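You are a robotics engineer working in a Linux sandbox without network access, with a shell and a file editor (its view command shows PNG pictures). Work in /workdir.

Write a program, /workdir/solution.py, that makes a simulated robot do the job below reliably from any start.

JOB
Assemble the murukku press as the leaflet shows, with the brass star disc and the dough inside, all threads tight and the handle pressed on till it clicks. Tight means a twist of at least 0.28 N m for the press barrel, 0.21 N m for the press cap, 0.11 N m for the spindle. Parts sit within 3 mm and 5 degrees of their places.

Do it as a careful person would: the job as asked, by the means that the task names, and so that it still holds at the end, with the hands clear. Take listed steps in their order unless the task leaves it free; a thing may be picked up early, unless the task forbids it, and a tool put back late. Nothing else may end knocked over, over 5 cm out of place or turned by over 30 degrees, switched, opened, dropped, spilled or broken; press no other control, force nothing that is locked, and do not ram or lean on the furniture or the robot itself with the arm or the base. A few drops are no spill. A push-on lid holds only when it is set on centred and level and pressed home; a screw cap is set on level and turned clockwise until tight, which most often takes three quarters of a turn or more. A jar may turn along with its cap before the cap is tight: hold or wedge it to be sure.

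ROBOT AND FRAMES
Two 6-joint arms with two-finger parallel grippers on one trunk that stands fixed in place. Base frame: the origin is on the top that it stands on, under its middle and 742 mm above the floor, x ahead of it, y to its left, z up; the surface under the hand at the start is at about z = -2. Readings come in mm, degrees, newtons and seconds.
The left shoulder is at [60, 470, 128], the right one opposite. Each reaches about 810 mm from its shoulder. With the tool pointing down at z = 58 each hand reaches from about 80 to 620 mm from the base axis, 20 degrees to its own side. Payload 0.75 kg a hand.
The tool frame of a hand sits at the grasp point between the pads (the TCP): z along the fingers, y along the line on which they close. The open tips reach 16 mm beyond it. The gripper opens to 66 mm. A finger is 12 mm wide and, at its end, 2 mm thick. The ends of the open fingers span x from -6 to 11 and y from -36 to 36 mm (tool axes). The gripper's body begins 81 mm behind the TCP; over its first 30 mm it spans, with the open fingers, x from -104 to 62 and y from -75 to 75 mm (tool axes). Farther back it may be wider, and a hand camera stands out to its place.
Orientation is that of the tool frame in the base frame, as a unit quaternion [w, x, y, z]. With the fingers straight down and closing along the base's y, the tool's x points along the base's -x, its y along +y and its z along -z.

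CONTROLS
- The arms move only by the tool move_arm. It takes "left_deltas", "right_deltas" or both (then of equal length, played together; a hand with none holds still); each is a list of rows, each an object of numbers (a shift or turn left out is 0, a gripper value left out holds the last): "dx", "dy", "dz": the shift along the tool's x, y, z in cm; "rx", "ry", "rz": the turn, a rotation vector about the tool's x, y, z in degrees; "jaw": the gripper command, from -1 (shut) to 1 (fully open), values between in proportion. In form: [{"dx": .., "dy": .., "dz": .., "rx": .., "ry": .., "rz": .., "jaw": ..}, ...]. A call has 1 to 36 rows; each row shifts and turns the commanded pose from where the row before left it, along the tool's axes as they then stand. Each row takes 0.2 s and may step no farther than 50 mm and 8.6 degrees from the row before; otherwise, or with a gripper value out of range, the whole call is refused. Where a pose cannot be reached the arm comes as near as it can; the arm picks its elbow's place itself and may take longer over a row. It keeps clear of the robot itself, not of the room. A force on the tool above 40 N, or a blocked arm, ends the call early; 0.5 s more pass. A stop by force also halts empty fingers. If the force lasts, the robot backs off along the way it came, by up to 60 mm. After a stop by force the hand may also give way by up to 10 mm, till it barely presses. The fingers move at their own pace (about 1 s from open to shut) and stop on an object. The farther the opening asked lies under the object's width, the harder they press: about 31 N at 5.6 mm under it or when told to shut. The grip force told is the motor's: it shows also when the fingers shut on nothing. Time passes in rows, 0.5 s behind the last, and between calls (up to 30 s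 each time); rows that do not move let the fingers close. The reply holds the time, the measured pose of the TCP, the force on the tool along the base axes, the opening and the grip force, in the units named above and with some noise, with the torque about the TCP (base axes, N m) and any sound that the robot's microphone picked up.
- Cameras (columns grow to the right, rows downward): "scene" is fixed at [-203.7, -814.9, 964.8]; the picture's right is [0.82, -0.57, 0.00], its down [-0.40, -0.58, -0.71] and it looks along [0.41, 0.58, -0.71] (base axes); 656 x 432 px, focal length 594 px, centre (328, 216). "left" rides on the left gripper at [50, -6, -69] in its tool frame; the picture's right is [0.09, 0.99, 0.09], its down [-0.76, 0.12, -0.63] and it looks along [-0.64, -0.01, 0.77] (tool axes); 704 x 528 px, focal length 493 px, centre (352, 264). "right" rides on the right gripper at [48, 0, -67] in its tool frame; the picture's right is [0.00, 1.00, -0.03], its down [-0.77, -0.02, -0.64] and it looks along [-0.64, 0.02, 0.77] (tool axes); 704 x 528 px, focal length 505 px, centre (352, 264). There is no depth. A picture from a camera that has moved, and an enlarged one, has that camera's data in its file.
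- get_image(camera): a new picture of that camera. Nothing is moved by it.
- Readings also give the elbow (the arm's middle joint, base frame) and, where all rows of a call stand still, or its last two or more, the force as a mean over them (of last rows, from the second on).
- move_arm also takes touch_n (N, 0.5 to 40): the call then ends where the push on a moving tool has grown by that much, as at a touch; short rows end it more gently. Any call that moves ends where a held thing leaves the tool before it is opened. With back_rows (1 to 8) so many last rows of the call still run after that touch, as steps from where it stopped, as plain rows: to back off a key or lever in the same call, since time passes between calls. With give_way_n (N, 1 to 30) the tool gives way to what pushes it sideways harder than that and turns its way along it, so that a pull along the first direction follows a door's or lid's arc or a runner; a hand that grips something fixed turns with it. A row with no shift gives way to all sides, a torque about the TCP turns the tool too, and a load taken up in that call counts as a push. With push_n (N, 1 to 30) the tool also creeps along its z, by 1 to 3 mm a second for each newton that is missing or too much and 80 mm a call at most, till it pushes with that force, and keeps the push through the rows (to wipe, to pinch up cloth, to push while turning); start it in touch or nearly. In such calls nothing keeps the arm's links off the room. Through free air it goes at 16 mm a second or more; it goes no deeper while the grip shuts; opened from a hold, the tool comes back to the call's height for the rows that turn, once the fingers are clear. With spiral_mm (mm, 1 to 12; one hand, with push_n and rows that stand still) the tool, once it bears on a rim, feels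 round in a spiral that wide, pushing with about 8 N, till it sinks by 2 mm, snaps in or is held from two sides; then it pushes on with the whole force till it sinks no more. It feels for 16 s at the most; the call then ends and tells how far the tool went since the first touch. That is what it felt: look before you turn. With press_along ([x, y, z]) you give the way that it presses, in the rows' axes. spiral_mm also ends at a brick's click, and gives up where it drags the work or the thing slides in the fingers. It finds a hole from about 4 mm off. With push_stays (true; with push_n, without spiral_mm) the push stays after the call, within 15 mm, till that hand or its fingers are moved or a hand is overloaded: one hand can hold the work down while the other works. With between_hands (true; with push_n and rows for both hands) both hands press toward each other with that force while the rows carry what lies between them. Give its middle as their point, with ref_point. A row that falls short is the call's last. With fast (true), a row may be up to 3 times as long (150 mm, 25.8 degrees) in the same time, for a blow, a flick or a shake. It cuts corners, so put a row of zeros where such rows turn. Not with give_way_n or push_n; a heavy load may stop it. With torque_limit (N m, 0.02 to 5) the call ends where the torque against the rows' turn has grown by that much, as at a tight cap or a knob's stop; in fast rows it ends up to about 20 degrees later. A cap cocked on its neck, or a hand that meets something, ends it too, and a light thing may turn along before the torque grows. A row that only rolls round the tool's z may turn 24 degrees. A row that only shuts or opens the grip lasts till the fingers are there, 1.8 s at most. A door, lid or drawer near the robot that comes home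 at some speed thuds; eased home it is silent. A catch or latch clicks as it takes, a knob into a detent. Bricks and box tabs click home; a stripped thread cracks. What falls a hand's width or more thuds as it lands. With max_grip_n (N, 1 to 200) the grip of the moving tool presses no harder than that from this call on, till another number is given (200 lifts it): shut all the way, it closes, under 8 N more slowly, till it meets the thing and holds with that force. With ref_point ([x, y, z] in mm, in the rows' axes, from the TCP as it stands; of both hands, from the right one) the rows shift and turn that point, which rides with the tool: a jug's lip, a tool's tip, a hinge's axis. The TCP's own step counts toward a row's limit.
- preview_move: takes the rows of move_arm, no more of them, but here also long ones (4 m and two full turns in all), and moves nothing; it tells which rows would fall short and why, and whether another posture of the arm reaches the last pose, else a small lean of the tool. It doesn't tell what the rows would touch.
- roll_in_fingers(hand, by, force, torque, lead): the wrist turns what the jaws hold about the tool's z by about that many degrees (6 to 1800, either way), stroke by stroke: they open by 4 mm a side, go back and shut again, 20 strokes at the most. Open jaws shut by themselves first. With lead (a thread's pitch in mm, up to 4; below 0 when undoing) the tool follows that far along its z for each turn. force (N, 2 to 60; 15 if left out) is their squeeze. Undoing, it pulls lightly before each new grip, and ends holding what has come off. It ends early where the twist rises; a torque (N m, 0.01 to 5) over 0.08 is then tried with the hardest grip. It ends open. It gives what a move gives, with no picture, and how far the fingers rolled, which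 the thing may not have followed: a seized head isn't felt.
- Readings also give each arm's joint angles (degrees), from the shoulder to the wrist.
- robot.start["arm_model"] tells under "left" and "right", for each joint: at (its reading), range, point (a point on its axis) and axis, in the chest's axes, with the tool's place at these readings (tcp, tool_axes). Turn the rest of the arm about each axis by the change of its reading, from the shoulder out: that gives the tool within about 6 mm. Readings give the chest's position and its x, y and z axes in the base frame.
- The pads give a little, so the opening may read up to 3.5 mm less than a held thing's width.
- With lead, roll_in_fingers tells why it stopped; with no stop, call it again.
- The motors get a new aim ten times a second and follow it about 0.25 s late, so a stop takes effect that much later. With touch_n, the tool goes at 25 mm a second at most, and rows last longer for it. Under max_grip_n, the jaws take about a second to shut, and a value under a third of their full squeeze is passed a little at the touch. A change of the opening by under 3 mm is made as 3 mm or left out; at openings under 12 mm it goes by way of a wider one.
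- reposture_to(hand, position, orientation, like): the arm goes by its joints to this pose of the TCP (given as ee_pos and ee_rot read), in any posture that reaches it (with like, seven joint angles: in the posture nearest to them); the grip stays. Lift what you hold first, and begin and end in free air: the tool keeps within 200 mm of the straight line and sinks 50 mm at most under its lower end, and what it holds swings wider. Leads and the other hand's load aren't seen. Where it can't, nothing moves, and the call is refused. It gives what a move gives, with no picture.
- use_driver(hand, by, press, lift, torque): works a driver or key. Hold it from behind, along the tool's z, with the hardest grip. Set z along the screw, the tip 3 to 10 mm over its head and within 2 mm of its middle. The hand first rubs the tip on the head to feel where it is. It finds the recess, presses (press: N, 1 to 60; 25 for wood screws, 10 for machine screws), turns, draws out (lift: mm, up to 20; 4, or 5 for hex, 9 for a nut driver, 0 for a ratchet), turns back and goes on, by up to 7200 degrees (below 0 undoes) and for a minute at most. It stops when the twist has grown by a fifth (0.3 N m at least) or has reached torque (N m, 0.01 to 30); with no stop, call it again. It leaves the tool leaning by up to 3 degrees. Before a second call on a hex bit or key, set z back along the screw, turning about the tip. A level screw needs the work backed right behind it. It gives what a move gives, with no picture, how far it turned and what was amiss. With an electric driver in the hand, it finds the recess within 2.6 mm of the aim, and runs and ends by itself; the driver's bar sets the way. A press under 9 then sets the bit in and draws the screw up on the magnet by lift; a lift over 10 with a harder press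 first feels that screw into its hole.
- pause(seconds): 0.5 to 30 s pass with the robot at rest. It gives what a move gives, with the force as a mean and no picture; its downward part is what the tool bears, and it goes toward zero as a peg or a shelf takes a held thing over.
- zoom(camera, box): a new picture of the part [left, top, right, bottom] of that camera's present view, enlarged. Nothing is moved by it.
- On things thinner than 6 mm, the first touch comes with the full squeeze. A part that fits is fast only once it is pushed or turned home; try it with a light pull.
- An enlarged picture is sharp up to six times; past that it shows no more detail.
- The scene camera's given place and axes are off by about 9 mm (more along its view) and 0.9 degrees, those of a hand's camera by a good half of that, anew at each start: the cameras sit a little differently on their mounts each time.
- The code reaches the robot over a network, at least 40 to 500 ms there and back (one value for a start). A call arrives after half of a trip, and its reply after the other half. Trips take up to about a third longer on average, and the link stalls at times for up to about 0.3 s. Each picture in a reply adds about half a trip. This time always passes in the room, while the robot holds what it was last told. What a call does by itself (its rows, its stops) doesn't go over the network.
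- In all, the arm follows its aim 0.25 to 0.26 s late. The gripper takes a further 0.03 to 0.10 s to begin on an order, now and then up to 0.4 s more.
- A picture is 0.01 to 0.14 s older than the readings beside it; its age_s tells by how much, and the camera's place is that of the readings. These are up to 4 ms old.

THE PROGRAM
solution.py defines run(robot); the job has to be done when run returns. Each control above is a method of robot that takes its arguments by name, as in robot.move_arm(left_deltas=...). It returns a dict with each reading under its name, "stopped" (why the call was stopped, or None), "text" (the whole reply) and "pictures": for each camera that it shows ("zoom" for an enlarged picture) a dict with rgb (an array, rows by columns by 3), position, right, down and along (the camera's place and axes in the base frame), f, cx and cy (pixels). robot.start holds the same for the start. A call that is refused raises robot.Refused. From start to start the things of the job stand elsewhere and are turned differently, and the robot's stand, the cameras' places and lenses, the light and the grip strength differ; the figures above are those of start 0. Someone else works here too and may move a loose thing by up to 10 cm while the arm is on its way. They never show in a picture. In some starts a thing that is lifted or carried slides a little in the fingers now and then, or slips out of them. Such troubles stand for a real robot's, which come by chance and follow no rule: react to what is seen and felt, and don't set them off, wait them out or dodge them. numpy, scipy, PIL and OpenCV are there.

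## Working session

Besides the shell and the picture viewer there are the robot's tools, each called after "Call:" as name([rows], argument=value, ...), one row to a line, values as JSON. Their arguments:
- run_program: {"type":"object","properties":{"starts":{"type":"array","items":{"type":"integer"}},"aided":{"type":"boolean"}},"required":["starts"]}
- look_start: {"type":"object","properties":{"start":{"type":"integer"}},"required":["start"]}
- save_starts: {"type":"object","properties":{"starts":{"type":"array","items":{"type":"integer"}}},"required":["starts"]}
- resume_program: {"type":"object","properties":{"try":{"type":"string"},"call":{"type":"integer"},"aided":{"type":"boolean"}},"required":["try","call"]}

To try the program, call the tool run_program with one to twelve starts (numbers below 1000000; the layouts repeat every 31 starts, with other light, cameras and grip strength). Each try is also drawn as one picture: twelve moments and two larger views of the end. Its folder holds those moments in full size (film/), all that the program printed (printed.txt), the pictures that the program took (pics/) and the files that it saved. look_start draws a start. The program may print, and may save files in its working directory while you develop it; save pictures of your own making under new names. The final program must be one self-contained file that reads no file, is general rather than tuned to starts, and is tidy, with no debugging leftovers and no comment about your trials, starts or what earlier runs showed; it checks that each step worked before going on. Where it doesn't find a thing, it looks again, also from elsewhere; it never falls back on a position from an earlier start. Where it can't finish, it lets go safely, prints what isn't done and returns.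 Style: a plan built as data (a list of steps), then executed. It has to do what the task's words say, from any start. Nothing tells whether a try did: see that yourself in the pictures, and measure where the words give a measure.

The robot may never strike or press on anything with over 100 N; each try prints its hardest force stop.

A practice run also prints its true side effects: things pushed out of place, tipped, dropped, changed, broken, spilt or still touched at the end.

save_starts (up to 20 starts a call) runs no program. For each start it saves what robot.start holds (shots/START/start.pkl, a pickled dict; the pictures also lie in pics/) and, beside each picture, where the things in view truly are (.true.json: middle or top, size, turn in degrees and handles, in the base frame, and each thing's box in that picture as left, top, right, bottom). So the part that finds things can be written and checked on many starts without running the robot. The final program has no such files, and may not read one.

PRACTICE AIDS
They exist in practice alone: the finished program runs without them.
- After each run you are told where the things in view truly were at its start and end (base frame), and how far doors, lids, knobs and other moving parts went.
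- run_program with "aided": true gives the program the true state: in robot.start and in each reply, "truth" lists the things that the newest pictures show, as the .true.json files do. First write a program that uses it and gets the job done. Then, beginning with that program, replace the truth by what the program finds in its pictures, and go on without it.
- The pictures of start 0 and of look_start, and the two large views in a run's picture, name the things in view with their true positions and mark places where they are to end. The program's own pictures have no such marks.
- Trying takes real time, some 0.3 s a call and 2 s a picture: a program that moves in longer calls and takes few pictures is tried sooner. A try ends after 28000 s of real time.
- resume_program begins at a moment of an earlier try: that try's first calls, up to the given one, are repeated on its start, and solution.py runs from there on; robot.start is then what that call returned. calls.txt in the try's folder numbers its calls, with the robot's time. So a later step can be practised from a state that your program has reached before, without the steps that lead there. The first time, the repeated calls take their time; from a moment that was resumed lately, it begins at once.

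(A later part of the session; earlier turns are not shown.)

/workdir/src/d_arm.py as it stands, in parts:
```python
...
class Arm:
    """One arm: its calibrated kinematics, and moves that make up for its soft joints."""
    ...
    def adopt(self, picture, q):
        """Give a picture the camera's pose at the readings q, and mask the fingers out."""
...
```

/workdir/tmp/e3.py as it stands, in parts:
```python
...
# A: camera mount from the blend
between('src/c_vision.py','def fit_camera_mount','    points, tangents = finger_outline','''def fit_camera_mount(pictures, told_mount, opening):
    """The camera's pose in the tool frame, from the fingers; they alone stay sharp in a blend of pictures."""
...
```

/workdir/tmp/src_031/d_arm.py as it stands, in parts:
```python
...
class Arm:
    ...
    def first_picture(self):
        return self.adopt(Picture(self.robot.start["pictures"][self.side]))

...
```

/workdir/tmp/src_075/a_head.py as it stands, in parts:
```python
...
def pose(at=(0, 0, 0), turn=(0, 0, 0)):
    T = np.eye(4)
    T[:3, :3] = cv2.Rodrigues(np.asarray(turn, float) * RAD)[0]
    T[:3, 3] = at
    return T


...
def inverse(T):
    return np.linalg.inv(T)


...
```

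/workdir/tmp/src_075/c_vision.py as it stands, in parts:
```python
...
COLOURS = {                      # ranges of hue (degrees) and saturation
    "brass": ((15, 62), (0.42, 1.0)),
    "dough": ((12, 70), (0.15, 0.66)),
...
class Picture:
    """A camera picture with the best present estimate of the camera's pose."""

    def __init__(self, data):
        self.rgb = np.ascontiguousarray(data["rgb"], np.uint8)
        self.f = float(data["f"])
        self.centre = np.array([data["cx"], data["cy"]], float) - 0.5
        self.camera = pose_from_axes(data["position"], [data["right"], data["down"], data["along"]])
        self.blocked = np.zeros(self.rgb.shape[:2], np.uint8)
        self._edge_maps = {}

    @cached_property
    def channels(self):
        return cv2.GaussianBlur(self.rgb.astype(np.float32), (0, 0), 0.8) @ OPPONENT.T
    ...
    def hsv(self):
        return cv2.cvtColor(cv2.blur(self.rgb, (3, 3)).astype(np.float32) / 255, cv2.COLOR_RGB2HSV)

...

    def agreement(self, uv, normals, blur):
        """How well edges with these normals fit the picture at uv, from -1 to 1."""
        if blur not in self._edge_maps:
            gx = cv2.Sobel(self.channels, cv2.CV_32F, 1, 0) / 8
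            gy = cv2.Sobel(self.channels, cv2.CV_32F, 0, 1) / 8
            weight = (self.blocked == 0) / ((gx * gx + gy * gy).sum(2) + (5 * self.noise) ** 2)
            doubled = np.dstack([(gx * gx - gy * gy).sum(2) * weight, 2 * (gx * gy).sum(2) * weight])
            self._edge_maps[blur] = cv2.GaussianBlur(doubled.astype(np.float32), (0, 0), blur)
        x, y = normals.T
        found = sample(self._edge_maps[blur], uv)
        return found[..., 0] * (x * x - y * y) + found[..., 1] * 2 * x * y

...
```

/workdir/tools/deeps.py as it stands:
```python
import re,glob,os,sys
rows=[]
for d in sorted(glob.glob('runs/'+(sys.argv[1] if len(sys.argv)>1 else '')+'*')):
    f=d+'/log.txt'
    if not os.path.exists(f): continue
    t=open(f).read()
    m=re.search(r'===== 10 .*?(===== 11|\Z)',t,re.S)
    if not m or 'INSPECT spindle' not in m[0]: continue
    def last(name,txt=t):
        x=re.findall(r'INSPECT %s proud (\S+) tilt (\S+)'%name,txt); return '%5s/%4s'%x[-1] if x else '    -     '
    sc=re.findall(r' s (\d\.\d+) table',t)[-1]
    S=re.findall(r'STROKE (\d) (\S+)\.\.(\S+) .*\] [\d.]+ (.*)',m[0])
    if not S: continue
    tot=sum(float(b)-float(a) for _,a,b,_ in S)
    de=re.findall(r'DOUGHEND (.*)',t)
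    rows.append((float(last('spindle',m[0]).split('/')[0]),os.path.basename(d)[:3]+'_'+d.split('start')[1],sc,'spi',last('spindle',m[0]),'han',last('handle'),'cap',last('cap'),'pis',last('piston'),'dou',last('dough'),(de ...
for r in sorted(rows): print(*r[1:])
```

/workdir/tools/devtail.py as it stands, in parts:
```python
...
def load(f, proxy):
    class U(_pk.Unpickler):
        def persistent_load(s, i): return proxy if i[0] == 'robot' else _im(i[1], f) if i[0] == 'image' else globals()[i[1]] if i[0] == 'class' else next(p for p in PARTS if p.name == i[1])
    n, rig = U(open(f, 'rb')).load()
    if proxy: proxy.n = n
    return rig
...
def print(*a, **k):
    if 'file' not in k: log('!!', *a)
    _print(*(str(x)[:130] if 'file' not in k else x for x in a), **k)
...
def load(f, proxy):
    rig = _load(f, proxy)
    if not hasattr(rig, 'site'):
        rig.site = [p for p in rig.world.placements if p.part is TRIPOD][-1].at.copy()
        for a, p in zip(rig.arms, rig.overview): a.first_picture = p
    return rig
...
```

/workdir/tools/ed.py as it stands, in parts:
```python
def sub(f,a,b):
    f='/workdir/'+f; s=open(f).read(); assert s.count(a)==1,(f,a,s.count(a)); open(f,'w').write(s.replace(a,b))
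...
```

```bash
cd /workdir && cat src/d_arm.py; cat tools/ed.py
```

```text
# ---------------------------------------------------------------------- arms

JOINTS = [0, 1, 3, 4, 5, 6]                                     # the readings that are real joints
FRICTION_LAG = np.array([0.10, 0.9, 0.45, 0.15, 0.25, 0.15])    # how far each joint trails its aim
JERK = np.array([0.03, 0.08, 0.06, 0.25, 0.3, 0.15])            # how far each joint may miss a small step
STIFFNESS = np.array([0.75, 4.6, 4.0, 1.36, 0.65, 0.24])        # N m per degree
SHOULDER, ELBOW, ROLL = np.eye(6)[[1, 2, 5]]
ROLL_RANGE = 171.0
MOST_LEVEL = 110.0  # the least angle between the fingers and straight up
ELBOW_ROOM = 85.0   # how far the elbow may swing out behind the shoulder, where a wall may be
SPAN = 535.0        # from shoulder to wrist; beyond it the joints' friction reads as a force near the robot's limit
# Expected size of an arm's errors: joint offsets, base shift and tilt, camera shift and turn.
ERROR_SPREAD = np.array([1.5, 0.5, 0.6, 3, 3, 3, 5, 5, 2, 0.25, 0.25, 0.3, 0.2, 0.3, 0.2, 0.2, 0.2])


@dataclass(frozen=True)
class Grip:
    """How a part is held; lengths on the part are at scale 1."""
    level: float                            # height of the fingers' ends on the part
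    width: float
    spare: float                            # how much wider the fingers open round it
    headings: tuple = range(0, 360, 15)     # those that suit the part's shape
    ahead: float = 2.5                      # place of the part's axis along the tool's x
    aside: float = 0.0                      # how far beside its axis the part is taken
    behind: float = 0.0                     # and how far short of it
    lean: float = 0.0                       # how far the fingers point ahead, for more reach
    sink: float = 0.0                       # how much lower the fingers go, unless they touch down
    force: float = 200.0
    give: float = 3.5                       # how much narrower it may read when it is squeezed

    def opening(self, scale):
        return min(FULL_OPENING, scale * self.width + self.spare)

    def fits(self, opening, scale):
        return scale * self.width - self.give < opening < 1.15 * scale * self.width + 1

    def aslant(self, lean):
        """A grip that can hold the part both standing and lying."""
        return replace(self, lean=lean, behind=-5 * np.sin(lean * RAD))

    def tool_poses(self, placed, scale):
        hand = pose(turn=(0, -self.lean, 0)) @ pose((-self.ahead, 0, -FINGERTIP[2]))
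        point = scale * np.array([-self.behind, self.aside, self.level])
        return [placed @ spun(heading) @ pointing_down(point, facing) @ hand
                for heading in self.headings for facing in ((0, 180) if self.aside else (0,))]


@dataclass(eq=False)
class Load:
    """A part in the fingers."""
    part: Part
    grip: Grip
    scale: float
    pose: np.ndarray        # in the tool frame
    doubtful: bool = False  # whether it may sit otherwise than that

    @property
    def foot(self):
        return self.pose[:3, 3]

    @property
    def middle(self):
        return apply(self.pose, self.scale * self.part.height / 2 * UP)

    @property
    def cloud(self):
        return apply(self.pose, self.scale * self.part.cloud)

    def shape(self, opening):
        """What the part looks like between fingers this far apart."""
        if self.part is DOUGH:
            across, squash = self.pose[1, :3], 1 - opening / (self.scale * self.grip.width)
            return replace(DOUGH, warp=np.eye(3) - np.clip(squash, 0, 0.3) * np.outer(across, across))
        return AS_HELD.get(self.part, self.part)

    def tool_for(self, at, heading):
        """The tool pose that holds the part upright at this point."""
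        T = inverse(self.pose)
        return pose(at) @ spun(heading - heading_of(T)) @ T


class Arm:
    """One arm: its calibrated kinematics, and moves that make up for its soft joints."""

    def __init__(self, robot, side):
        self.robot, self.side = robot, side
        model = robot.start["arm_model"][side]
        chest = np.array(robot.start["chest position"], float)
        self.home = np.array(model["at"], float)[JOINTS]
        self.limits = np.array(model["range"], float)[JOINTS]
        self.hinges = np.array(model["point"], float)[JOINTS] + chest
        self.axes = unit(np.array(model["axis"], float)[JOINTS])
        self.home_pose = pose_from_axes(model["tcp"] + chest, model["tool_axes"])
        self.shoulder = self.hinges[1]
        self.wrist = apply(inverse(self.home_pose), self.hinges[4])
        self.handedness = np.sign(self.axes[5] @ self.home_pose[:3, 2])
        self.errors = np.zeros(len(ERROR_SPREAD))
        self.aim = self.home.copy()     # the joint angles last commanded
        self.commanded = self.home_pose
        self.sag = np.zeros(6)          # how far each joint rests beside its aim
        self.lag = FRICTION_LAG.copy()
        self.stuck = np.zeros(6, bool)
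        self.drive = np.zeros(6)        # the way that each joint was last driven
        self.load = None
        self.clicked = False
        self.take_readings(robot.start)
        self.first_picture = Picture(robot.start["pictures"][side])
        self.mount = inverse(self.tool) @ self.first_picture.camera

    # kinematics

    def chain(self, q):
        """Tool pose, hinge axes and hinge points at the joint angles q."""
        T, axes, hinges = np.eye(4), [], []
        for axis, hinge, angle in zip(self.axes, self.hinges, q - self.home):
            axes.append(T[:3, :3] @ axis)
            hinges.append(apply(T, hinge))
            turn = pose(turn=axis * angle)
            turn[:3, 3] = hinge - turn[:3, :3] @ hinge
            T = T @ turn
        return T @ self.home_pose, np.array(axes), np.array(hinges)

    def true_chain(self, q):
        """The same for readings q, corrected by the calibration."""
        foot = self.hinges[0]
        base = pose(foot + self.errors[6:9], (*self.errors[9:11], 0)) @ pose(-foot)
        T, axes, hinges = self.chain(q + self.errors[:6])
        return base @ T, axes @ base[:3, :3].T, apply(base, hinges)

    @property
    def tool(self):
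        return self.true_chain(self.q)[0]

    @property
    def rolled(self):
        """How far the wrist stands turned clockwise, seen from above."""
        return self.handedness * self.q[5]

    @property
    def cloud(self):
        """Points on the hand and its load, in the tool frame."""
        return np.concatenate([hand_cloud(self.opening)] + ([self.load.cloud] if self.load else []))

    @property
    def camera_mount(self):
        return pose(FINGERTIP + self.errors[11:14], self.errors[14:17]) @ pose(-FINGERTIP) @ self.mount

    def camera_at(self, q):
        """The camera's pose, and how it is nudged by each of the arm's errors."""
        tool, axes, hinges = self.true_chain(q)
        camera = tool @ self.camera_mount
        eye, tool_axes = camera[:3, 3], tool[:3, :3].T
        return camera, np.hstack([
            hinge_steps(axes, hinges, eye), slide_steps(np.eye(3)), hinge_steps(np.eye(3)[:2], hinges[0], eye),
            slide_steps(tool_axes), hinge_steps(tool_axes, apply(tool, FINGERTIP), eye)])

    def span(self, T):
        return np.linalg.norm(apply(T, self.wrist) - self.shoulder)

    def elbow_out(self, T):
        """How far the elbow stands behind the shoulder at this tool pose."""
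        (upper, fore), span = np.linalg.norm(self.hinges[[1, 4]] - self.hinges[2], axis=1), self.span(T)
        spread = np.arccos(min(1, (upper ** 2 + span ** 2 - fore ** 2) / (2 * upper * span)))
        return upper * np.sin(spread - np.arccos((apply(T, self.wrist) - self.shoulder)[2] / span))

    def eased(self, target):
        """The target, leaned about the fingertips as far as the arm needs to be neither stretched nor folded."""
        axis = toward(self.outward(target[:3, 3]) + (90 if self.span(target) < SPAN else -90))
        for lean in range(45):
            T = nudged(target @ pose(FINGERTIP), np.r_[0, 0, 0, lean * axis]) @ pose(-FINGERTIP)
            if self.span(T) < SPAN and self.elbow_out(T) < ELBOW_ROOM or tilt_of(T) < min(135, tilt_of(target) - 0.5):
                break
        return T

    def joints_for(self, target, q=None):
        """Readings at which the tool truly is at target; None if it is out of reach."""
        if q is None:
            out = self.outward(target[:3, 3])
            q = np.array([out * self.axes[0][2], 15, 80, 0, 85, self.handedness * wrapped(out - heading_of(target))])
        for _ in range(25):
            T, axes, hinges = self.true_chain(q)
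            miss = difference(target, T)
            if abs(miss).max() < 1e-3:
                inside = np.all(q > self.limits[:, 0] + (2, 2, 12, 2, 2, 2)) and np.all(q < self.limits[:, 1] - 1.5)
                return q if inside else None
            step = np.linalg.lstsq(hinge_steps(axes, hinges, T[:3, 3]), miss, rcond=None)[0]
            q = q + step * min(1, 20 / abs(step).max())
        return None

    def reaches(self, target):
        return self.joints_for(target) is not None

    def reach_with(self, T):
        """How far from the shoulder the origin may lie for this tool pose, which heads along x."""
        ahead, _, height = apply(T, self.wrist)
        return np.sqrt(SPAN ** 2 - (height - self.shoulder[2]) ** 2) - ahead

    def effort(self, T):
        """How awkward a tool pose is, by stretching or folding the arm and by straightening or turning the wrist."""
        q = self.joints_for(T)
        if q is None or abs(q[5]) > ROLL_RANGE - 20 or tilt_of(T) < MOST_LEVEL:
            return np.inf
        elbow = self.elbow_out(T)
        excess = [self.span(T) + 15 - SPAN, elbow, elbow + 15 - ELBOW_ROOM, 20 - q[4], q[4] - 110]
        return np.maximum(0, excess) @ (0.5, 0.1, 1, 2, 5) + abs(q[5] - self.q[5]) / 50 + abs(q[5]) / 40

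    def outward(self, point):
        """The heading at which the wrist is unrolled above this point."""
        return bearing(point - self.shoulder)

    # readings

    def take_readings(self, reply):
        self.reply = reply
        w, x, y, z = self.reading("ee_rot")
        told = pose(self.reading("ee_pos"), Rotation.from_quat([x, y, z, w]).as_rotvec(degrees=True))
        q = self.reading("joint angles")[JOINTS]
        T, axes, hinges = self.chain(q)
        trust = np.array([0.5, 0.5, 0.5, 0.8, 0.8, 0.8])
        rows = np.r_[hinge_steps(axes, hinges, T[:3, 3]) * trust[:, None], np.eye(6)]
        self.q = q + np.linalg.lstsq(rows, np.r_[difference(told, T) * trust, np.zeros(6)], rcond=None)[0]
        self.opening = float(self.reading("opening"))
        self.clicked |= bool(re.search(r"heard:.*(snap|click)", reply["text"]))
        return reply

    def reading(self, name):
        return np.array(self.reply[f"{self.side}_{name}"], float)

    # moves

    def send(self, rows, **options):
        """Play rows; if they are stopped or fall short, the hand's present pose becomes the commanded one."""
        reply = self.take_readings(self.robot.move_arm(**{f"{self.side}_deltas": rows}, **options))
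        fell_short = "out of reach" in reply["text"]
        if fell_short:
            with suppress(self.robot.Refused):
                self.robot.reposture_to(hand=self.side, position=self.reading("ee_pos").tolist(),
                                        orientation=self.reading("ee_rot").tolist(),
                                        like=self.reading("joint angles").tolist())
        if fell_short or reply["stopped"]:
            self.aim, self.commanded, self.drive = self.q.copy(), self.chain(self.q)[0], np.zeros(6)
            raise Stopped(reply["stopped"] or f"the {self.side} hand has fallen short")

    def command(self, aims):
        """Send the joints these aims, one after the other."""
        rows = []
        for aim in aims:
            goal = self.chain(aim)[0]
            step = difference(inverse(self.commanded) @ goal, np.eye(4))
            count = int(max(np.linalg.norm(step[:3]) / 48, np.linalg.norm(step[3:]) / 8.4)) + 1
            for left in range(count, 0, -1):
                rows.append(self.row(difference(inverse(self.commanded) @ goal, np.eye(4)) / left))
        self.aim = aims[-1]
        for first in range(0, len(rows), 36):
            self.send(rows[first:first + 36])

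    def row(self, step):
        """A row for this step in the tool's axes, rounded as the robot rounds it."""
        values = np.round(np.r_[step[:3] / 10, step[3:]], 2)
        self.commanded = self.commanded @ pose(values[:3] * 10, values[3:])
        return dict(zip(("dx", "dy", "dz", "rx", "ry", "rz"), map(float, values)))

    def follow(self, poses, touching=False):
        """Take the tool through the poses, each joint's aim leading it by its friction lag."""
        path = [self.q]
        for T in poses:
            path.append(self.joints_for(T, path[-1]))
            if path[-1] is None:
                raise Failure(f"the {self.side} hand cannot reach {np.round(T[:3, 3])}")
        aims = []
        for last, q in zip(path, path[1:]):
            self.drive = np.clip(self.drive + (q - last) / 0.1, -1, 1)
            count = int(abs(q[2] - last[2]) / np.interp(q[2], (50, 80), (3, 10))) + 1
            aims.extend(np.linspace(last, q, count + 1)[1:] - self.sag + self.drive * self.lag)
        self.command(aims)
        if not touching:
            self.learn(0.8 * np.clip(path[-1] - self.q, -3, 3))

    def learn(self, short):
        """From now on lead the joints by so much more, as long as they keep their direction."""
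        lag = np.clip(self.lag + 0.5 * short * self.drive, 0.6 * FRICTION_LAG, 1.6 * FRICTION_LAG)
        self.sag -= short - (lag - self.lag) * self.drive
        self.lag = lag

    def line_to(self, target, pace):
        """Poses along a straight move, pace mm apart, turned as the joints' own way there turns the tool."""
        start, goal = self.tool[:3, 3], self.joints_for(target)
        if goal is None:
            raise Failure(f"the {self.side} hand cannot reach {np.round(target[:3, 3])}")

        def passing(share):
            T = self.true_chain(self.q + share * (goal - self.q))[0]
            return pose(start + share * (target[:3, 3] - start) - T[:3, 3]) @ T

        rate = 10 * difference(passing(0.55), passing(0.45))
        count = int(max(np.linalg.norm(rate[:3]) / pace, np.linalg.norm(rate[3:]) / 7)) + 1
        shares = np.cumsum(np.r_[0.4, np.ones(count - 1), 0.4, 0.2])
        return [passing(share) for share in shares / shares[-1]]

    def move(self, target, pace=30.0, touching=False):
        self.follow(self.line_to(target, pace), touching)

    def settle(self, target, point=FINGERTIP, within=(0.5, 1.0, 0.8), above=0.0):
        """Bring a point of the tool to its place, within (sideways mm, height mm, degrees).

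        With above, it stays that much higher, where the shoulder alone would swing it to its place.
        """
        care = 1 / np.array([within[0], within[0], within[1], within[2], within[2], 2.0])
        held_up = 0
        for attempt in range(25):
            T, axes, hinges = self.true_chain(self.q)
            rates = hinge_steps(axes, hinges, apply(T, point))
            beside_swing = np.diag(care)
            beside_swing[:2, 2] = -care[:2] * rates[:2, 1] / rates[2, 1]
            miss = beside_swing @ difference(target @ pose(point), T @ pose(point))
            miss[2] += care[2] * above
            if max(np.hypot(*miss[:2]), abs(miss[2]), np.hypot(*miss[3:5])) < max(1, attempt / 10):
                return
            held_up = held_up + 1 if miss[2] < -1 - 1.5 * care[2] else 0
            if held_up > 3 or np.any(abs(self.aim + self.sag - self.q) > 2 * FRICTION_LAG + 3 / STIFFNESS.clip(2)):
                break
            self.jog(self.fewest_joints_step(beside_swing @ rates, miss))
        self.relax()

    def jog(self, step):
        """Move some joints a little; one that turns back first takes up its lag."""
        before, way = self.q, np.sign(step)
        drive = np.where(way, way, self.drive.clip(-0.7, 0.7))
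        stride = np.where(self.stuck, way * np.maximum(abs(step) / 2, 0.2 * FRICTION_LAG), 0.8 * step)
        change = (drive - self.drive) * self.lag + stride
        self.drive = drive
        self.shift_aim(change)
        self.stuck = (self.q - before) * way < np.minimum(0.06, abs(step) / 2)
        self.learn(0.7 * (self.aim - self.q + self.sag - drive * self.lag) * abs(way) * ~self.stuck)

    @staticmethod
    def fewest_joints_step(rates, miss):
        """A joint step that cancels miss; joints move in jerks, so it spares those it can."""
        jerk = np.square(rates * JERK).sum(0)
        best = np.inf, None
        for used in product((False, True), repeat=6):
            used = np.array(used)
            step = np.zeros(6)
            step[used] = np.linalg.lstsq(rates[:, used], miss, rcond=None)[0]
            left = np.square(rates @ step - miss).sum()
            if left < max(0.6, 0.2 * miss @ miss):
                best = min(best, (left + jerk[used].sum(), step), key=lambda option: option[0])
        return best[1]

    def dip(self, point, depth, force):
        """Lower a point of the tool by the shoulder alone, the elbow braced against what it meets."""
        lever = flat_distance(apply(self.tool, point), self.shoulder)
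        drive = SHOULDER + 0.5 * ELBOW
        braced = self.aim + (drive - self.drive) * self.lag
        self.drive = drive
        swing = depth / lever / RAD + force * lever / 1000 / STIFFNESS[1]
        self.command([(self.aim + braced) / 2,
                      *(braced + angle * SHOULDER for angle in np.linspace(0, swing, int(abs(swing) / 0.2) + 2))])

    def lift(self, height):
        """Raise the tool by at least this much, by the shoulder alone."""
        goal = self.tool[2, 3] + height
        self.relax()
        for _ in range(6):
            if self.tool[2, 3] < goal:
                self.jog(-0.7 * SHOULDER)

    def pressing(self, force):
        """How far the aims of shoulder and elbow have to lead for the sinking tool to press down with force."""
        T, axes, hinges = self.true_chain(self.q)
        levers = np.cross(axes, (T[:3, 3] - hinges) / 1000) @ -UP
        return (force * levers / STIFFNESS + np.sign(levers) * self.lag) * (SHOULDER + ELBOW)

    def sinking(self, depth):
        """How far the joints turn as the tool sinks a little."""
        T, axes, hinges = self.true_chain(self.q)
        return np.linalg.lstsq(hinge_steps(axes, hinges, T[:3, 3]), (0, 0, -depth, 0, 0, 0), rcond=None)[0]

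    def shift_aim(self, change):
        self.command([self.aim + change / 2, self.aim + change])

    def relax(self):
        """Stop pressing on anything."""
        self.drive = np.zeros(6)
        self.command([self.q - self.sag] * 2)

    def roll(self, angle, pace):
        """Turn the wrist alone, clockwise as seen from above."""
        if not angle:
            return
        count = int(abs(angle) / pace) + 1
        rows = [self.row(np.r_[np.zeros(5), angle / count]) for _ in range(count)]
        self.aim = self.aim + self.handedness * count * rows[0]["rz"] * ROLL
        self.drive[5] = self.handedness * np.sign(angle)
        self.send(rows)

    def twist(self, seconds=0.0):
        """The wrist's clockwise torque, friction included, as last read or after a pause."""
        if seconds:
            self.take_readings(self.robot.pause(seconds=seconds))
        return -float(self.reading("ft_torque") @ self.chain(self.q)[0][:3, 2])

    def set_opening(self, opening, force=200.0):
        """Move the fingers, and wait until they are there or squeeze something."""
        jaw = float(np.clip(2 * opening / FULL_OPENING - 1, -1, 1))
        for _ in range(5):
            with suppress(Stopped):
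                self.send([{"jaw": jaw}, {"jaw": jaw}], max_grip_n=force)
            squeezing = self.opening > opening and self.reading("grip_force") > min(10, 0.7 * force)
            if squeezing or abs(self.opening - opening) < 3:
                return

    # the camera

    def look(self):
        """A new picture, in which the load is measured and masked out."""
        picture = self.adopt(Picture(self.robot.get_image(camera=self.side)["pictures"][self.side]), self.q)
        if self.load:
            self.measure_load(picture)
            picture.block(apply(self.tool, self.load.cloud))
        return picture

    def adopt(self, picture, q):
        """Give a picture the camera's pose at the readings q, and mask the fingers out."""
        picture.arm, picture.q, picture.slack = self, q.copy(), np.zeros(6)
        picture.camera, picture.blocked = self.camera_at(q)[0], np.zeros_like(picture.blocked)
        fingers = picture.camera @ inverse(self.mount)
        for side in (1, -1):
            picture.block(apply(fingers, np.r_[finger_section(self.opening, side, 0),
                                               finger_section(self.opening, side, 60)]))
        return picture

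    def measure_load(self, picture):
        """Refit the load's pose in the fingers."""
        load, spread = self.load, (2, 0.6, 2, 2, 2, 5)
        shape = load.shape(self.opening)
        camera, picture.camera = picture.camera, self.camera_mount
        fine = 0.7 * picture.pixels_per_mm(apply(load.pose, load.scale * shape.height * UP))
        best = fit_outline(picture, shape.outline, load.pose, load.scale, spread, [fine] * 4)
        for cant, swing, ahead, down in product((0, 8, -8), (0, 7, -7, 14, -14, 21, -21), (0, 5, -5), (0, 5, -5, 10)):
            slide = pose(FINGERTIP + (ahead, 0, down), (cant, swing, 0)) @ pose(-FINGERTIP)
            fit = fit_part(picture, shape, slide @ load.pose, load.scale, spread)
            to_beat = max(best.quality + 0.03 if best else 0, 0.78 if cant or swing else 0)
            if fit and fit.quality > to_beat:
                best = fit
            if best and best.quality > SURE_FIT:
                break
        picture.camera = camera
        load.doubtful = not best or best.quality < 0.68 - load.part.faint / 2
        if not load.doubtful:
            load.pose = best.pose


def sub(f,a,b):
    f='/workdir/'+f; s=open(f).read(); assert s.count(a)==1,(f,a,s.count(a)); open(f,'w').write(s.replace(a,b))
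def between(f,a,b,new):
    f='/workdir/'+f; s=open(f).read(); i=s.index(a); j=s.index(b,i) if b else len(s); open(f,'w').write(s[:i]+new+s[j:])
```

```bash
cd /workdir && cat src/a_head.py; cat tools/build.py
```

```text
"""Assemble the murukku press.

The hand cameras find the parts by fitting edge models to their pictures. The
same fits calibrate the arms, whose readings are off by millimetres and degrees.
Lengths are in mm, angles in degrees, poses are 4 x 4 matrices in the base frame.
"""
import re
from contextlib import suppress
from copy import copy
from dataclasses import dataclass, field, replace
from functools import cached_property
from itertools import product

import cv2
import numpy as np
from scipy.spatial.transform import Rotation


class Failure(Exception):
    """A step did not work."""


class Stopped(Failure):
    """The robot ended a move early."""


class Missing(Failure):
    """A part is not where it was looked for."""


class Undone(Failure):
    """The step before has to be done again."""


# ------------------------------------------------------------------ geometry

RAD = np.pi / 180
UP = np.array([0.0, 0.0, 1.0])


def pose(at=(0, 0, 0), turn=(0, 0, 0)):
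    T = np.eye(4)
    T[:3, :3] = cv2.Rodrigues(np.asarray(turn, float) * RAD)[0]
    T[:3, 3] = at
    return T


def pose_from_axes(at, axes):
    u, _, v = np.linalg.svd(np.array(axes, float).T)
    T = pose(at)
    T[:3, :3] = u @ v
    return T


def inverse(T):
    return np.linalg.inv(T)


def apply(T, points):
    return np.asarray(points, float) @ T[:3, :3].T + T[:3, 3]


def nudged(T, step):
    """T shifted by step[:3] and turned about its own origin by step[3:]."""
    out = pose(turn=step[3:]) @ T
    out[:3, 3] = T[:3, 3] + step[:3]
    return out


def difference(A, B):
    """The step that nudges B onto A."""
    turn = Rotation.from_matrix(A[:3, :3] @ B[:3, :3].T).as_rotvec(degrees=True)
    return np.r_[A[:3, 3] - B[:3, 3], turn]


def raised(T, height):
    return pose((0, 0, height)) @ T


def at_height(T, height):
    return raised(T, height - T[2, 3])


def spun(degrees):
    return pose(turn=(0, 0, degrees))


def pointing_down(at, heading):
    """Tool pose with the fingers down and the camera looking along heading."""
    return pose(at, (0, 0, heading)) @ pose(turn=(0, 180, 0))


def bearing(vector):
    return np.arctan2(vector[1], vector[0]) / RAD


def heading_of(tool):
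    return bearing(-tool[:3, 0])


def toward(heading):
    return np.array([np.cos(heading * RAD), np.sin(heading * RAD), 0.0])


def wrapped(angle, period=360):
    return (angle + period / 2) % period - period / 2


def tilt_of(T):
    return np.arccos(np.clip(T[2, 2], -1, 1)) / RAD


def unit(v):
    return v / (np.linalg.norm(v, axis=-1, keepdims=True) + 1e-12)


def flat_distance(a, b):
    return float(np.hypot(a[0] - b[0], a[1] - b[1]))


def hinge_steps(axes, points, origin):
    """Columns: how one degree about each hinge nudges a frame at origin."""
    return np.r_[np.cross(axes, origin - points).T * RAD, np.transpose(axes)]


def slide_steps(axes):
    return np.r_[np.transpose(axes), np.zeros((3, len(axes)))]


import sys,glob
# build.py final | build.py dev [ck=GLOB] [stop=N] [script=FILE]
src=''.join(open(f).read() for f in sorted(glob.glob('/workdir/src/[a-j]_*.py')))
if sys.argv[1]=='final': out=src.rstrip()+'\n'
else:
    o=dict(a.split('=') for a in sys.argv[2:])
    import os,re
    ck={}
    for g in (o['ck'].split(',') if 'ck' in o else []):
        f=glob.glob('/workdir/runs/'+g)[0]; n=int(re.search(r'ck_(\d+)',f)[1])
        ck[[float(l.split()[1]) for l in open(os.path.dirname(f)+'/calls.txt') if l.split()[0]==str(n)][0]]=f
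    out=src+f'\nRESUME={ck!r}\nSTOP={o.get("stop",99)}\n'+open('/workdir/tools/devtail.py').read()+(open(o['script']).read() if 'script' in o else '')
    print(ck)
compile(out,'solution.py','exec');open('/workdir/solution.py','w').write(out)
```

```bash
cd /workdir && python - <<'E'
import sys; sys.path.insert(0,'tools')
from ed import *
sub('src/c_vision.py','''    """A camera picture with the best present estimate of the camera's pose."""

    def __init__(self, data):
        self.rgb = np.ascontiguousarray(data["rgb"], np.uint8)
''','''    """A camera picture with the best present estimate of the camera's pose, and the colour that grey has in it."""

    def __init__(self, data, grey=(1, 1, 1)):
        self.rgb = np.ascontiguousarray(data["rgb"], np.uint8)
        self.white = np.float32(255 * np.divide(grey, np.mean(grey)))
''')
sub('src/c_vision.py','''cv2.blur(self.rgb, (3, 3)).astype(np.float32) / 255, cv2.COLOR_RGB2HSV)''','''cv2.blur(self.rgb, (3, 3)).astype(np.float32) / self.white, cv2.COLOR_RGB2HSV)''')
sub('src/c_vision.py','''    "brass": ((15, 62), (0.42, 1.0)),''','''    "brass": ((15, 62), (0.38, 1.0)),''')
sub('src/c_vision.py','''    def agreement(self, uv, normals, blur):''','''    def finger_colour(self):
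        """The mean of the darker half of the ignored pixels."""
        pixels = self.rgb[self.blocked > 0] + 0.5
        return pixels[pixels.sum(1) <= np.median(pixels.sum(1))].mean(0)

    def agreement(self, uv, normals, blur):''')
sub('src/d_arm.py','''        self.mount = inverse(self.tool) @ self.first_picture.camera
''','''        self.mount = inverse(self.tool) @ self.first_picture.camera
        self.grey = self.adopt(self.first_picture, self.q).finger_colour()
''')
sub('src/d_arm.py','''        picture = self.adopt(Picture(self.robot.get_image(camera=self.side)["pictures"][self.side]), self.q)
''','''        picture = self.adopt(Picture(self.robot.get_image(camera=self.side)["pictures"][self.side], self.grey), self.q)
''')
E
cat tools/devtail.py; cat > tmp/t.py <<'E'
exec(open('/workdir/tools/ck.py').read())
for d in sorted(glob.glob('/workdir/shots/*'))[:12]:
    R=type('R',(),dict(start=pickle.load(open(d+'/start.pkl','rb'))))
    a=[Arm(R,s) for s in('left','right')]
    p=Picture(R.start['pictures']['left'],a[0].grey)
    print(d,a[0].grey,a[1].grey,p.white,p.hsv.dtype,round(p.noise,2))
E
python tmp/t.py; python tools/deeps.py 102
```

```text
# ---- development harness
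import pickle as _pk, os as _os, sys as _sys, json as _js, time as _tm, traceback as _tb, io as _io
np.set_printoptions(suppress=True, linewidth=200, precision=2)
_LOG = open('log.txt', 'w')
def log(*a):
    print(*a, file=_LOG); _LOG.flush()
exec(open('/workdir/tools/common.py').read())
class Proxy:
    def __init__(s, robot, n=0):
        s.r, s.n, s.start, s.Refused, s.truth, s.t0 = robot, n, robot.start, robot.Refused, {}, _tm.time()
        s.note(robot.start)
    def note(s, o):
        for t in o.get('truth') or []:
            b = s.truth.get(t['name']); held = [TN[a.load.part.name] for a in (RIG[0].arms if RIG else []) if a.load]
            if b and 'centre' in t and t['name'] not in held and np.abs(np.subtract(t['centre'], b['centre'])).max() > 2.5: log('  MOVED', t['name'], b['centre'], t['centre'], t.get('tilt'))
            s.truth[t['name']] = t
    def __getattr__(s, name):
        def call(**kw):
            s.n += 1
            o = getattr(s.r, name)(**kw); s.note(o)
            h = kw.get('hand') or ('left' if 'left_deltas' in kw else 'right')
            opts = {k: (len(v) if k.endswith('deltas') else v) for k, v in kw.items() if k not in ('position', 'orientation', 'like')}
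            if h + '_ee_pos' in o:
                std = ('time', 'left_', 'right_', 'chest', 'left joints allow', 'right joints allow')
                extra = [l for l in o['text'].split('\n') if l and not l.startswith(std)]
                log(f"   #{s.n} t{o['time']:.0f} {name[:6]} {opts} p{o[h+'_ee_pos']} F{o[h+'_contact_force']} M{o[h+'_ft_torque']} o{o[h+'_opening']} g{o[h+'_grip_force']}", 'STOP:' + str(o['stopped']) if o['stopped'] else '', extra or '')
            else: log(f"   #{s.n} {name} {opts}", o.get('text', '')[:200] if name == 'preview_move' else '')
            return o
        return call
_IMS = {}
def _im(f, near):
    f = f if _os.path.exists(f) and f.startswith('/workdir/runs') else _os.path.join(_os.path.dirname(near), _os.path.basename(f))
    o = cv2.imread(f, -1); _IMS[id(o)] = (f, o); return o
class _P(_pk.Pickler):
    def persistent_id(s, o):
        if isinstance(o, Proxy): return ('robot',)
        if isinstance(o, np.ndarray) and o.dtype == np.uint8 and o.size > 100000:
            if id(o) not in _IMS:
                _IMS[id(o)] = (_os.path.abspath(f'im_{len(_IMS)}.png'), o); cv2.imwrite(_IMS[id(o)][0], o)
            return ('image', _IMS[id(o)][0])
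        if isinstance(o, Part) and o in PARTS: return ('part', o.name)
        if isinstance(o, type) and globals().get(o.__name__) is o and o.__module__ == Arm.__module__: return ('class', o.__name__)
def save(rig, name):
    for p in rig.world.placements:
        for x in p.sightings: x.picture.shed()
    n = rig.left.robot.n
    _P(open(f'ck_{n:04d}_{name}.pkl', 'wb')).dump((n, rig)); log('== checkpoint', name, n, 'real %.0f s' % (_tm.time() - rig.left.robot.t0))
def load(f, proxy):
    class U(_pk.Unpickler):
        def persistent_load(s, i): return proxy if i[0] == 'robot' else _im(i[1], f) if i[0] == 'image' else globals()[i[1]] if i[0] == 'class' else next(p for p in PARTS if p.name == i[1])
    n, rig = U(open(f, 'rb')).load()
    if proxy: proxy.n = n
    return rig
_observe = World.observe
def _obs(self, picture, *a, **k):
    n = list(self.placements); t = _tm.process_time(); S = _observe(self, picture, *a, **k)
    log('  seen', ' '.join(f'{p.name}:{v.quality:.2f}/{v.in_view:.1f}' for p, v in S.items()), '| cost %.1f s %.3f table %.1f' % (self.cost, self.scale, self.table), 'new', [p.part.name for p in self.placements if p not in n], 'slack', picture.slack, '%.1fs' % (_tm.process_time() - t))
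    if getattr(picture, 'n', 0) and getattr(RIG[0], 'done', 0):
        if a and a[0] and a[0][0] not in S:
            log('  MISSED', a[0][0].name, picture.n); _MISS.append(1)
            if len(_MISS) < 5: RIG[0].missed = (picture, a[0][0]); save(RIG[0], 'miss'); del RIG[0].missed
        L = picture.arm.load
        overlay(picture, [(p, self.current[p].pose) for p in self.current if p in S or p in (a[0] if a else ())] + ([(L.part, picture.arm.tool @ L.pose)] if L else []), self.scale, 'obs')
    return S
World.observe = _obs
_look = Arm.look
def _lk(self):
    p = _look(self); p.n = self.robot.n; return p
Arm.look = _lk
_settle = Arm.settle
def _st(self, target, point=FINGERTIP, *a, **k):
    n = self.robot.n; r = _settle(self, target, point, *a, **k)
    log('  settled', self.robot.n - n, 'calls, miss', difference(self.tool @ pose(point), target @ pose(point)), 'sag', self.sag); return r
Arm.settle = _st
def report(rig):
    TP = true_poses(list(rig.left.robot.truth.values()))
    for a in rig.arms: log(a.side, a.errors)
    for p in rig.world.current.values(): log(' ', p.part.name, len(p.sightings), p.at, 'tilt %.1f' % tilt_of(p.pose), difference(p.pose, TP[p.part])[:3] if p.part in TP else '')
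def truth(rig, *names):
    for n in names: log('  TRUE', rig.left.robot.truth.get(TN[n]))
def run(robot):
    proxy = Proxy(robot)
    try:
        t0 = robot.start.get('time', 0) or robot.start.get('t', 0)
        if RESUME and 'time' not in robot.start: t0 = robot.pause(seconds=0.5)['time'] - 0.8; _X.append(1)
        rig = load(RESUME[min(RESUME, key=lambda t: abs(t - t0))], proxy) if RESUME and t0 > 1 else Rig(proxy); RIG.append(rig); proxy.n += len(_X)
        if 'script' in globals(): return script(rig)
        for number, step in list(enumerate(PLAN))[getattr(rig, 'done', 0):STOP]:
            log('=====', number, step[0])
            ok = carry_out(proxy, rig, number); rig.done = number + 1
            if not ok:
                print('Not done:', step[0]); log('GIVE UP'); give_up(proxy, rig); return
            if number == 0: report(rig)
            if proxy.truth or number == 0: save(rig, f's{number}')
        print('ok', proxy.n, 'calls; real %.0f s' % (_tm.time() - proxy.t0))
    except Exception:
        log(_tb.format_exc()); _print(_tb.format_exc()[-300:])
RIG, _MISS, _X = [], [], []
_print = print
def print(*a, **k):
    if 'file' not in k: log('!!', *a)
    _print(*(str(x)[:130] if 'file' not in k else x for x in a), **k)
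_ml = Arm.measure_load
_fp = fit_outline
_FITS = []
def fit_outline(*a, **k):
    f = _fp(*a, **k); _FITS.append(round(f.quality, 2) if f else 0); return f
def _m(self, p):
    _FITS.clear(); b = self.load.pose; r = _ml(self, p); L = self.load
    log('  LOAD', L.part.name, 'foot', L.foot, 'lean', L.pose[:2, 2] / RAD, 'moved', L.foot - b[:3, 3], 'q', _FITS[0], max(_FITS), len(_FITS), 'vs truth', _vs(L.part, self.tool @ L.pose)); return r
Arm.measure_load = _m
def _vs(part, T):
    TP = true_poses(list(RIG[0].left.robot.truth.values()))
    return (apply(T, part.height / 2 * UP) - apply(TP[part], part.height / 2 * UP), RIG[0].left.robot.truth[TN[part.name]]['tilt']) if part in TP else ''
_ins = Rig.inspect
def _i(self, part, h, axis, *a):
    r = _ins(self, part, h, axis, *a); P = self.world.current[part]
    log('  INSPECT', part.name, 'proud %.2f tilt %.1f' % (r, tilt_of(P.pose)), P.at, 'moved', (P.at - axis)[:2], 'vs truth', _vs(part, P.pose), 'tripod yaw', self.left.robot.truth.get('press tripod', {}).get('yaw')); return r
Rig.inspect = _i
_dip = Arm.dip
def _d(self, point, depth, force):
    p = apply(self.tool, point); _dip(self, point, depth, force); log('  DIP %.1f' % depth, apply(self.tool, point) - p)
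Arm.dip = _d
_tw = Arm.twist
_TW = []
def _t(self, seconds=0.0):
    r = _tw(self, seconds); _TW.append(('m%.2f' if seconds else '%.2f') % r); return r
Arm.twist = _t
_tts = turn_to_stop
_stk = stroke
def stroke(arm, joint, friction):
    for t in _stk(arm, joint, friction):
        T = arm.robot.truth
        if joint.pull and 'spindle' in T and 'press cap' in T: log('  TR z %.1f F %.0f tw %.2f y %d cap %d %s' % (arm.tool[2, 3], arm.reading('contact_force')[2], t, wrapped(T['spindle']['yaw'] - T['press cap']['yaw']), T['press cap']['yaw'], T['press cap']['centre']))
        yield t
_prs = Arm.pressing
def _p(self, force):
    if not _TW or _TW[-1] != 'F%g' % force: _TW.append('F%g' % force)
    return _prs(self, force)
Arm.pressing = _p
def turn_to_stop(arm, *a):
    p, r0 = arm.tool[:3, 3], arm.rolled; r = _tts(arm, *a); log('  STROKE', r, '%.0f..%.0f' % (r0, arm.rolled), p, arm.tool[:3, 3] - p, arm.opening, ' '.join(_TW).replace('0.', '.')); _TW.clear(); return r
def overlay(picture, items, s, name):
    im = cv2.resize(picture.rgb, None, fx=1, fy=1)
    for part, T in items: draw(im, picture, part, T, s, r=1)
    cv2.imwrite(f'ov_{picture.n:04d}_{name}.jpg', im[..., ::-1])
def scene(rig, at, half=90):
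    r = rig.left.robot; p = Picture(SCENE0[0] if SCENE0 else r.get_image(camera='scene')['pictures']['scene'])
    if not SCENE0: SCENE0.append(dict(rgb=p.rgb, f=p.f, cx=p.centre[0]+.5, cy=p.centre[1]+.5, position=p.eye, right=p.camera[:3,0], down=p.camera[:3,1], along=p.camera[:3,2]))
    c = p.project(np.array(at, float)); h = half * p.pixels_per_mm(np.array(at, float))
    r.zoom(camera='scene', box=[int(max(0, c[0]-1.5*h)), int(max(0, c[1]-h)), int(min(p.rgb.shape[1], c[0]+1.5*h)), int(min(p.rgb.shape[0], c[1]+h))])
SCENE0 = []
_ls = likeliest_shift
def likeliest_shift(m):
    r = _ls(m)
    if m: log('  LANDED', m[-1], 'next', r[:2])
    return r
_roll = Arm.roll
def _r(self, angle, pace):
    p = self.tool[:3, 3]; _roll(self, angle, pace)
    if self.load and angle: log('  TURNIN', angle, self.tool[:3, 3] - p)
Arm.roll = _r
_note = Proxy.note
_Y = {}
def _n(s, o):
    _note(s, o); T = {t['name']: t for t in o.get('truth') or []}
    for a, b, k in (('press tripod', 'press barrel', 4), ('press barrel', 'press cap', 8), ('press cap', 'spindle', 10)):
        if a in T and b in T and RIG:
            y = T[b]['yaw'] - T[a]['yaw']
            if getattr(RIG[0], 'done', 0) > k and b in _Y and abs(wrapped(y - _Y[b])) > 1.5: log('  TURNED', b, wrapped(y - _Y[b]), 'at', s.n, 'twists', _TW[-2:])
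            elif getattr(RIG[0], 'done', 0) > k and b in _Y: continue
            _Y[b] = y
Proxy.note = _n
_drift = World.track
def _dr(self, picture, part, top):
    _FITS.clear(); r = _drift(self, picture, part, top); L = picture.arm.load
    log('  DRIFT', (r - self.top_of(part))[:2], _FITS, 'offset', apply(picture.arm.tool, L.foot) - r); return r
World.track = _dr
_load = load
def load(f, proxy):
    rig = _load(f, proxy)
    if not hasattr(rig, 'site'):
        rig.site = [p for p in rig.world.placements if p.part is TRIPOD][-1].at.copy()
        for a, p in zip(rig.arms, rig.overview): a.first_picture = p
    return rig
_bf = World.between_fingers
def _b(self, picture, part, guess):
    fit = fit_part(picture, part, guess, self.scale, (3, 3, 1.5, 0.05, 0.05, 5)); r = _bf(self, picture, part, guess)
    log('  BETWEEN', part.name, (fit.pose - guess)[:3, 3] if fit else None, 'q %.2f n %d' % (fit.quality, len(fit.points)) if fit else '', 'in tool', apply(inverse(picture.arm.tool), r + self.scale * GRIPS[part].level * UP))
    if fit: overlay(picture, [(part, fit.pose)], self.scale, 'btw')
    return r
World.between_fingers = _b
_rel = Rig.release
def _re(self, arm, grip):
    L = arm.load
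    def off():
        T = arm.robot.truth
        return (np.subtract(T['dough roll']['centre'], T['press barrel']['centre']), T['dough roll']['tilt']) if 'dough roll' in T else ''
    if L and L.part is DOUGH and BARREL in self.world.mounted:
        log('  DOUGHREL believed', apply(arm.tool, L.middle) - self.world.top_of(BARREL), (arm.tool @ L.pose)[:2, 2] / RAD, 'true', off())
    _rel(self, arm, grip)
_ins2 = Rig.inspect
def _i2(self, part, *a):
    r = _ins2(self, part, *a); T = self.left.robot.truth
    if part is DOUGH and T: log('  DOUGHEND', np.subtract(T['dough roll']['centre'], T['press barrel']['centre']))
    return r
Rig.inspect = _i2
Rig.release = _re
_sp = Rig.slide_press
def _s(self, place):
    if not self.press_stands_at(place): log('  SLIDE', self.world.current[TRIPOD].at, place)
    return _sp(self, place)
Rig.slide_press = _s
/workdir/shots/0 [13.61 15.39 13.75] [14.26 17.29 19.19] [243.54 275.38 246.08] float32 0.81
/workdir/shots/1 [21.32 20.72 19.98] [21.36 22.5  20.27] [262.98 255.59 246.43] float32 0.64
/workdir/shots/10 [12.32 12.75 12.01] [25.79 27.38 26.89] [254.17 263.03 247.8 ] float32 0.51
/workdir/shots/11 [28.61 27.8  27.34] [27.05 25.8  25.04] [261.33 253.92 249.76] float32 0.51
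/workdir/shots/12 [18.37 19.02 15.86] [20.29 20.61 17.95] [263.92 273.26 227.81] float32 0.78
/workdir/shots/13 [19.27 18.34 19.32] [21.04 22.13 19.74] [258.95 246.44 259.61] float32 0.55
/workdir/shots/14 [19.54 21.45 21.15] [19.41 19.03 16.57] [240.54 264.04 260.43] float32 0.4
/workdir/shots/15 [15.27 17.03 17.33] [24.26 24.69 24.58] [235.33 262.59 267.09] float32 0.4
/workdir/shots/16 [13.68 14.44 13.88] [15.49 15.75 14.64] [249.24 263.03 252.73] float32 0.83
/workdir/shots/17 [12.57 13.92 13.7 ] [19.25 18.2  16.01] [239.19 264.97 260.84] float32 0.4
/workdir/shots/18 [23.93 23.15 21.41] [23.96 25.93 23.93] [267.34 258.56 239.1 ] float32 0.59
/workdir/shots/19 [28.16 27.48 22.35] [24.51 22.51 20.23] [276.19 269.57 219.24] float32 0.47
102_172 1.048 spi  0.22/ 0.3 han  1.09/ 1.2 cap -0.16/ 0.5 pis  0.32/ 0.1 dou  2.72/ 1.8 [  0   0 -14] 1459 19.3  .06 .12 .41 F7.5 .03 .30 m.26
102_168 0.994 spi  0.35/ 0.6 han  1.08/ 1.9 cap -0.50/ 0.5 pis -0.15/ 0.4 dou  2.47/ 2.1 [ -1   0 -14] 1355 18.9  .08 .35 F7.5 .02 .24 m.13 .34
102_171 1.036 spi  0.48/ 0.6 han  1.90/ 0.8 cap -0.35/ 0.4 pis  0.38/ 0.3 dou  2.61/ 1.7 [  0  -2 -14] 1460 19.6 4 .04 .02 .03 .33 F7.5 .03 .36
102_169 1.027 spi  0.59/ 0.2 han  1.57/ 1.7 cap  0.62/ 0.4 pis  0.65/ 0.4 dou  3.04/ 1.7 [  0  -1 -14] 1550 21.0  .01 .08 .34 F7.5 .03 .21 m.21
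102_167 1.075 spi  0.64/ 0.2 han  0.60/ 1.0 cap -0.78/ 0.5 pis  0.31/ 0.2 dou  7.75/ 6.8 [  0  -3 -15] 1095 14.1 0 .03 .05 .06 .30 F7.5 .08 .31
102_162 1.029 spi  0.65/ 0.3 han  1.24/ 2.5 cap  0.38/ 0.4 pis  0.28/ 0.4 dou  3.39/ 1.1 [  0   0 -14] 1376 18.6 7 .03 .04 .11 .28 F7.5 .04 .33
102_165 0.951 spi  0.67/ 0.1 han  1.05/ 2.2 cap -0.19/ 0.5 pis  0.39/ 0.3 dou  2.37/ 2.2 [  2   0 -13] 1074 15.7 7 .05 .05 .05 .29 F7.5 .02 .34
102_164 0.959 spi  0.70/ 0.3 han  0.30/ 1.2 cap -0.85/ 0.4 pis  0.57/ 0.2 dou  2.34/ 1.7 [  0   0 -13] 1355 19.6  .07 .13 .29 F7.5 .08 .24 m.23
102_163 0.965 spi  0.77/ 0.2 han  1.99/ 2.5 cap -0.02/ 0.5 pis  0.68/ 0.4 dou  1.75/ 2.3 [  0  -2 -13] 1301 18.7 F-7 .34 F7.5 .05 .29 m.22
102_161 1.028 spi  0.90/ 0.6 han  1.25/ 1.4 cap -0.96/ 0.4 pis  0.57/ 0.2 dou  2.69/ 8.2 [  0  -1 -14] 1321 17.8 F-7 .06 .39 F7.5 .04 .39
102_166 1.078 spi  1.10/ 0.3 han  1.22/ 2.3 cap -0.45/ 0.5 pis  0.32/ 0.4 dou  0.99/ 0.6 [  0   0 -15] 1236 15.9  .05 .03 .14 F7.5 .02 .18 m.22
```

Call:
save_starts(starts=[1000,1001,1002,1003,1004,1005,1006,1007,1008,1009,1010,1011,1012,1013,1014,1015,1016,1017,1018,1019])

```text
shots/1000: start.pkl, pics/000_scene.true.json, pics/000_right.true.json, pics/000_left.true.json
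shots/1001: start.pkl, pics/000_scene.true.json, pics/000_right.true.json, pics/000_left.true.json
shots/1002: start.pkl, pics/000_scene.true.json, pics/000_right.true.json, pics/000_left.true.json
shots/1003: start.pkl, pics/000_scene.true.json, pics/000_right.true.json, pics/000_left.true.json
shots/1004: start.pkl, pics/000_scene.true.json, pics/000_right.true.json, pics/000_left.true.json
shots/1005: start.pkl, pics/000_scene.true.json, pics/000_right.true.json, pics/000_left.true.json
shots/1006: start.pkl, pics/000_scene.true.json, pics/000_right.true.json, pics/000_left.true.json
shots/1007: start.pkl, pics/000_scene.true.json, pics/000_right.true.json, pics/000_left.true.json
shots/1008: start.pkl, pics/000_scene.true.json, pics/000_right.true.json, pics/000_left.true.json
shots/1009: start.pkl, pics/000_scene.true.json, pics/000_right.true.json, pics/000_left.true.json
shots/1010: start.pkl, pics/000_scene.true.json, pics/000_right.true.json, pics/000_left.true.json
shots/1011: start.pkl, pics/000_scene.true.json, pics/000_right.true.json, pics/000_left.true.json
shots/1012: start.pkl, pics/000_scene.true.json, pics/000_right.true.json, pics/000_left.true.json
shots/1013: start.pkl, pics/000_scene.true.json, pics/000_right.true.json, pics/000_left.true.json
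shots/1014: start.pkl, pics/000_scene.true.json, pics/000_right.true.json, pics/000_left.true.json
shots/1015: start.pkl, pics/000_scene.true.json, pics/000_right.true.json, pics/000_left.true.json
shots/1016: start.pkl, pics/000_scene.true.json, pics/000_right.true.json, pics/000_left.true.json
shots/1017: start.pkl, pics/000_scene.true.json, pics/000_right.true.json, pics/000_left.true.json
shots/1018: start.pkl, pics/000_scene.true.json, pics/000_right.true.json, pics/000_left.true.json
shots/1019: start.pkl, pics/000_scene.true.json, pics/000_right.true.json, pics/000_left.true.json
```

Call:
save_starts(starts=[1020,1021,1022,1023,1024,1025,1026,1027,1028,1029,1030,1031,1032,1033,1034,1035,1036,1037,1038,1039])

```text
shots/1020: start.pkl, pics/000_scene.true.json, pics/000_right.true.json, pics/000_left.true.json
shots/1021: start.pkl, pics/000_scene.true.json, pics/000_right.true.json, pics/000_left.true.json
shots/1022: start.pkl, pics/000_scene.true.json, pics/000_right.true.json, pics/000_left.true.json
shots/1023: start.pkl, pics/000_scene.true.json, pics/000_right.true.json, pics/000_left.true.json
shots/1024: start.pkl, pics/000_scene.true.json, pics/000_right.true.json, pics/000_left.true.json
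shots/1025: start.pkl, pics/000_scene.true.json, pics/000_right.true.json, pics/000_left.true.json
shots/1026: start.pkl, pics/000_scene.true.json, pics/000_right.true.json, pics/000_left.true.json
shots/1027: start.pkl, pics/000_scene.true.json, pics/000_right.true.json, pics/000_left.true.json
shots/1028: start.pkl, pics/000_scene.true.json, pics/000_right.true.json, pics/000_left.true.json
shots/1029: start.pkl, pics/000_scene.true.json, pics/000_right.true.json, pics/000_left.true.json
shots/1030: start.pkl, pics/000_scene.true.json, pics/000_right.true.json, pics/000_left.true.json
shots/1031: start.pkl, pics/000_scene.true.json, pics/000_right.true.json, pics/000_left.true.json
shots/1032: start.pkl, pics/000_scene.true.json, pics/000_right.true.json, pics/000_left.true.json
shots/1033: start.pkl, pics/000_scene.true.json, pics/000_right.true.json, pics/000_left.true.json
shots/1034: start.pkl, pics/000_scene.true.json, pics/000_right.true.json, pics/000_left.true.json
shots/1035: start.pkl, pics/000_scene.true.json, pics/000_right.true.json, pics/000_left.true.json
shots/1036: start.pkl, pics/000_scene.true.json, pics/000_right.true.json, pics/000_left.true.json
shots/1037: start.pkl, pics/000_scene.true.json, pics/000_right.true.json, pics/000_left.true.json
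shots/1038: start.pkl, pics/000_scene.true.json, pics/000_right.true.json, pics/000_left.true.json
shots/1039: start.pkl, pics/000_scene.true.json, pics/000_right.true.json, pics/000_left.true.json
```

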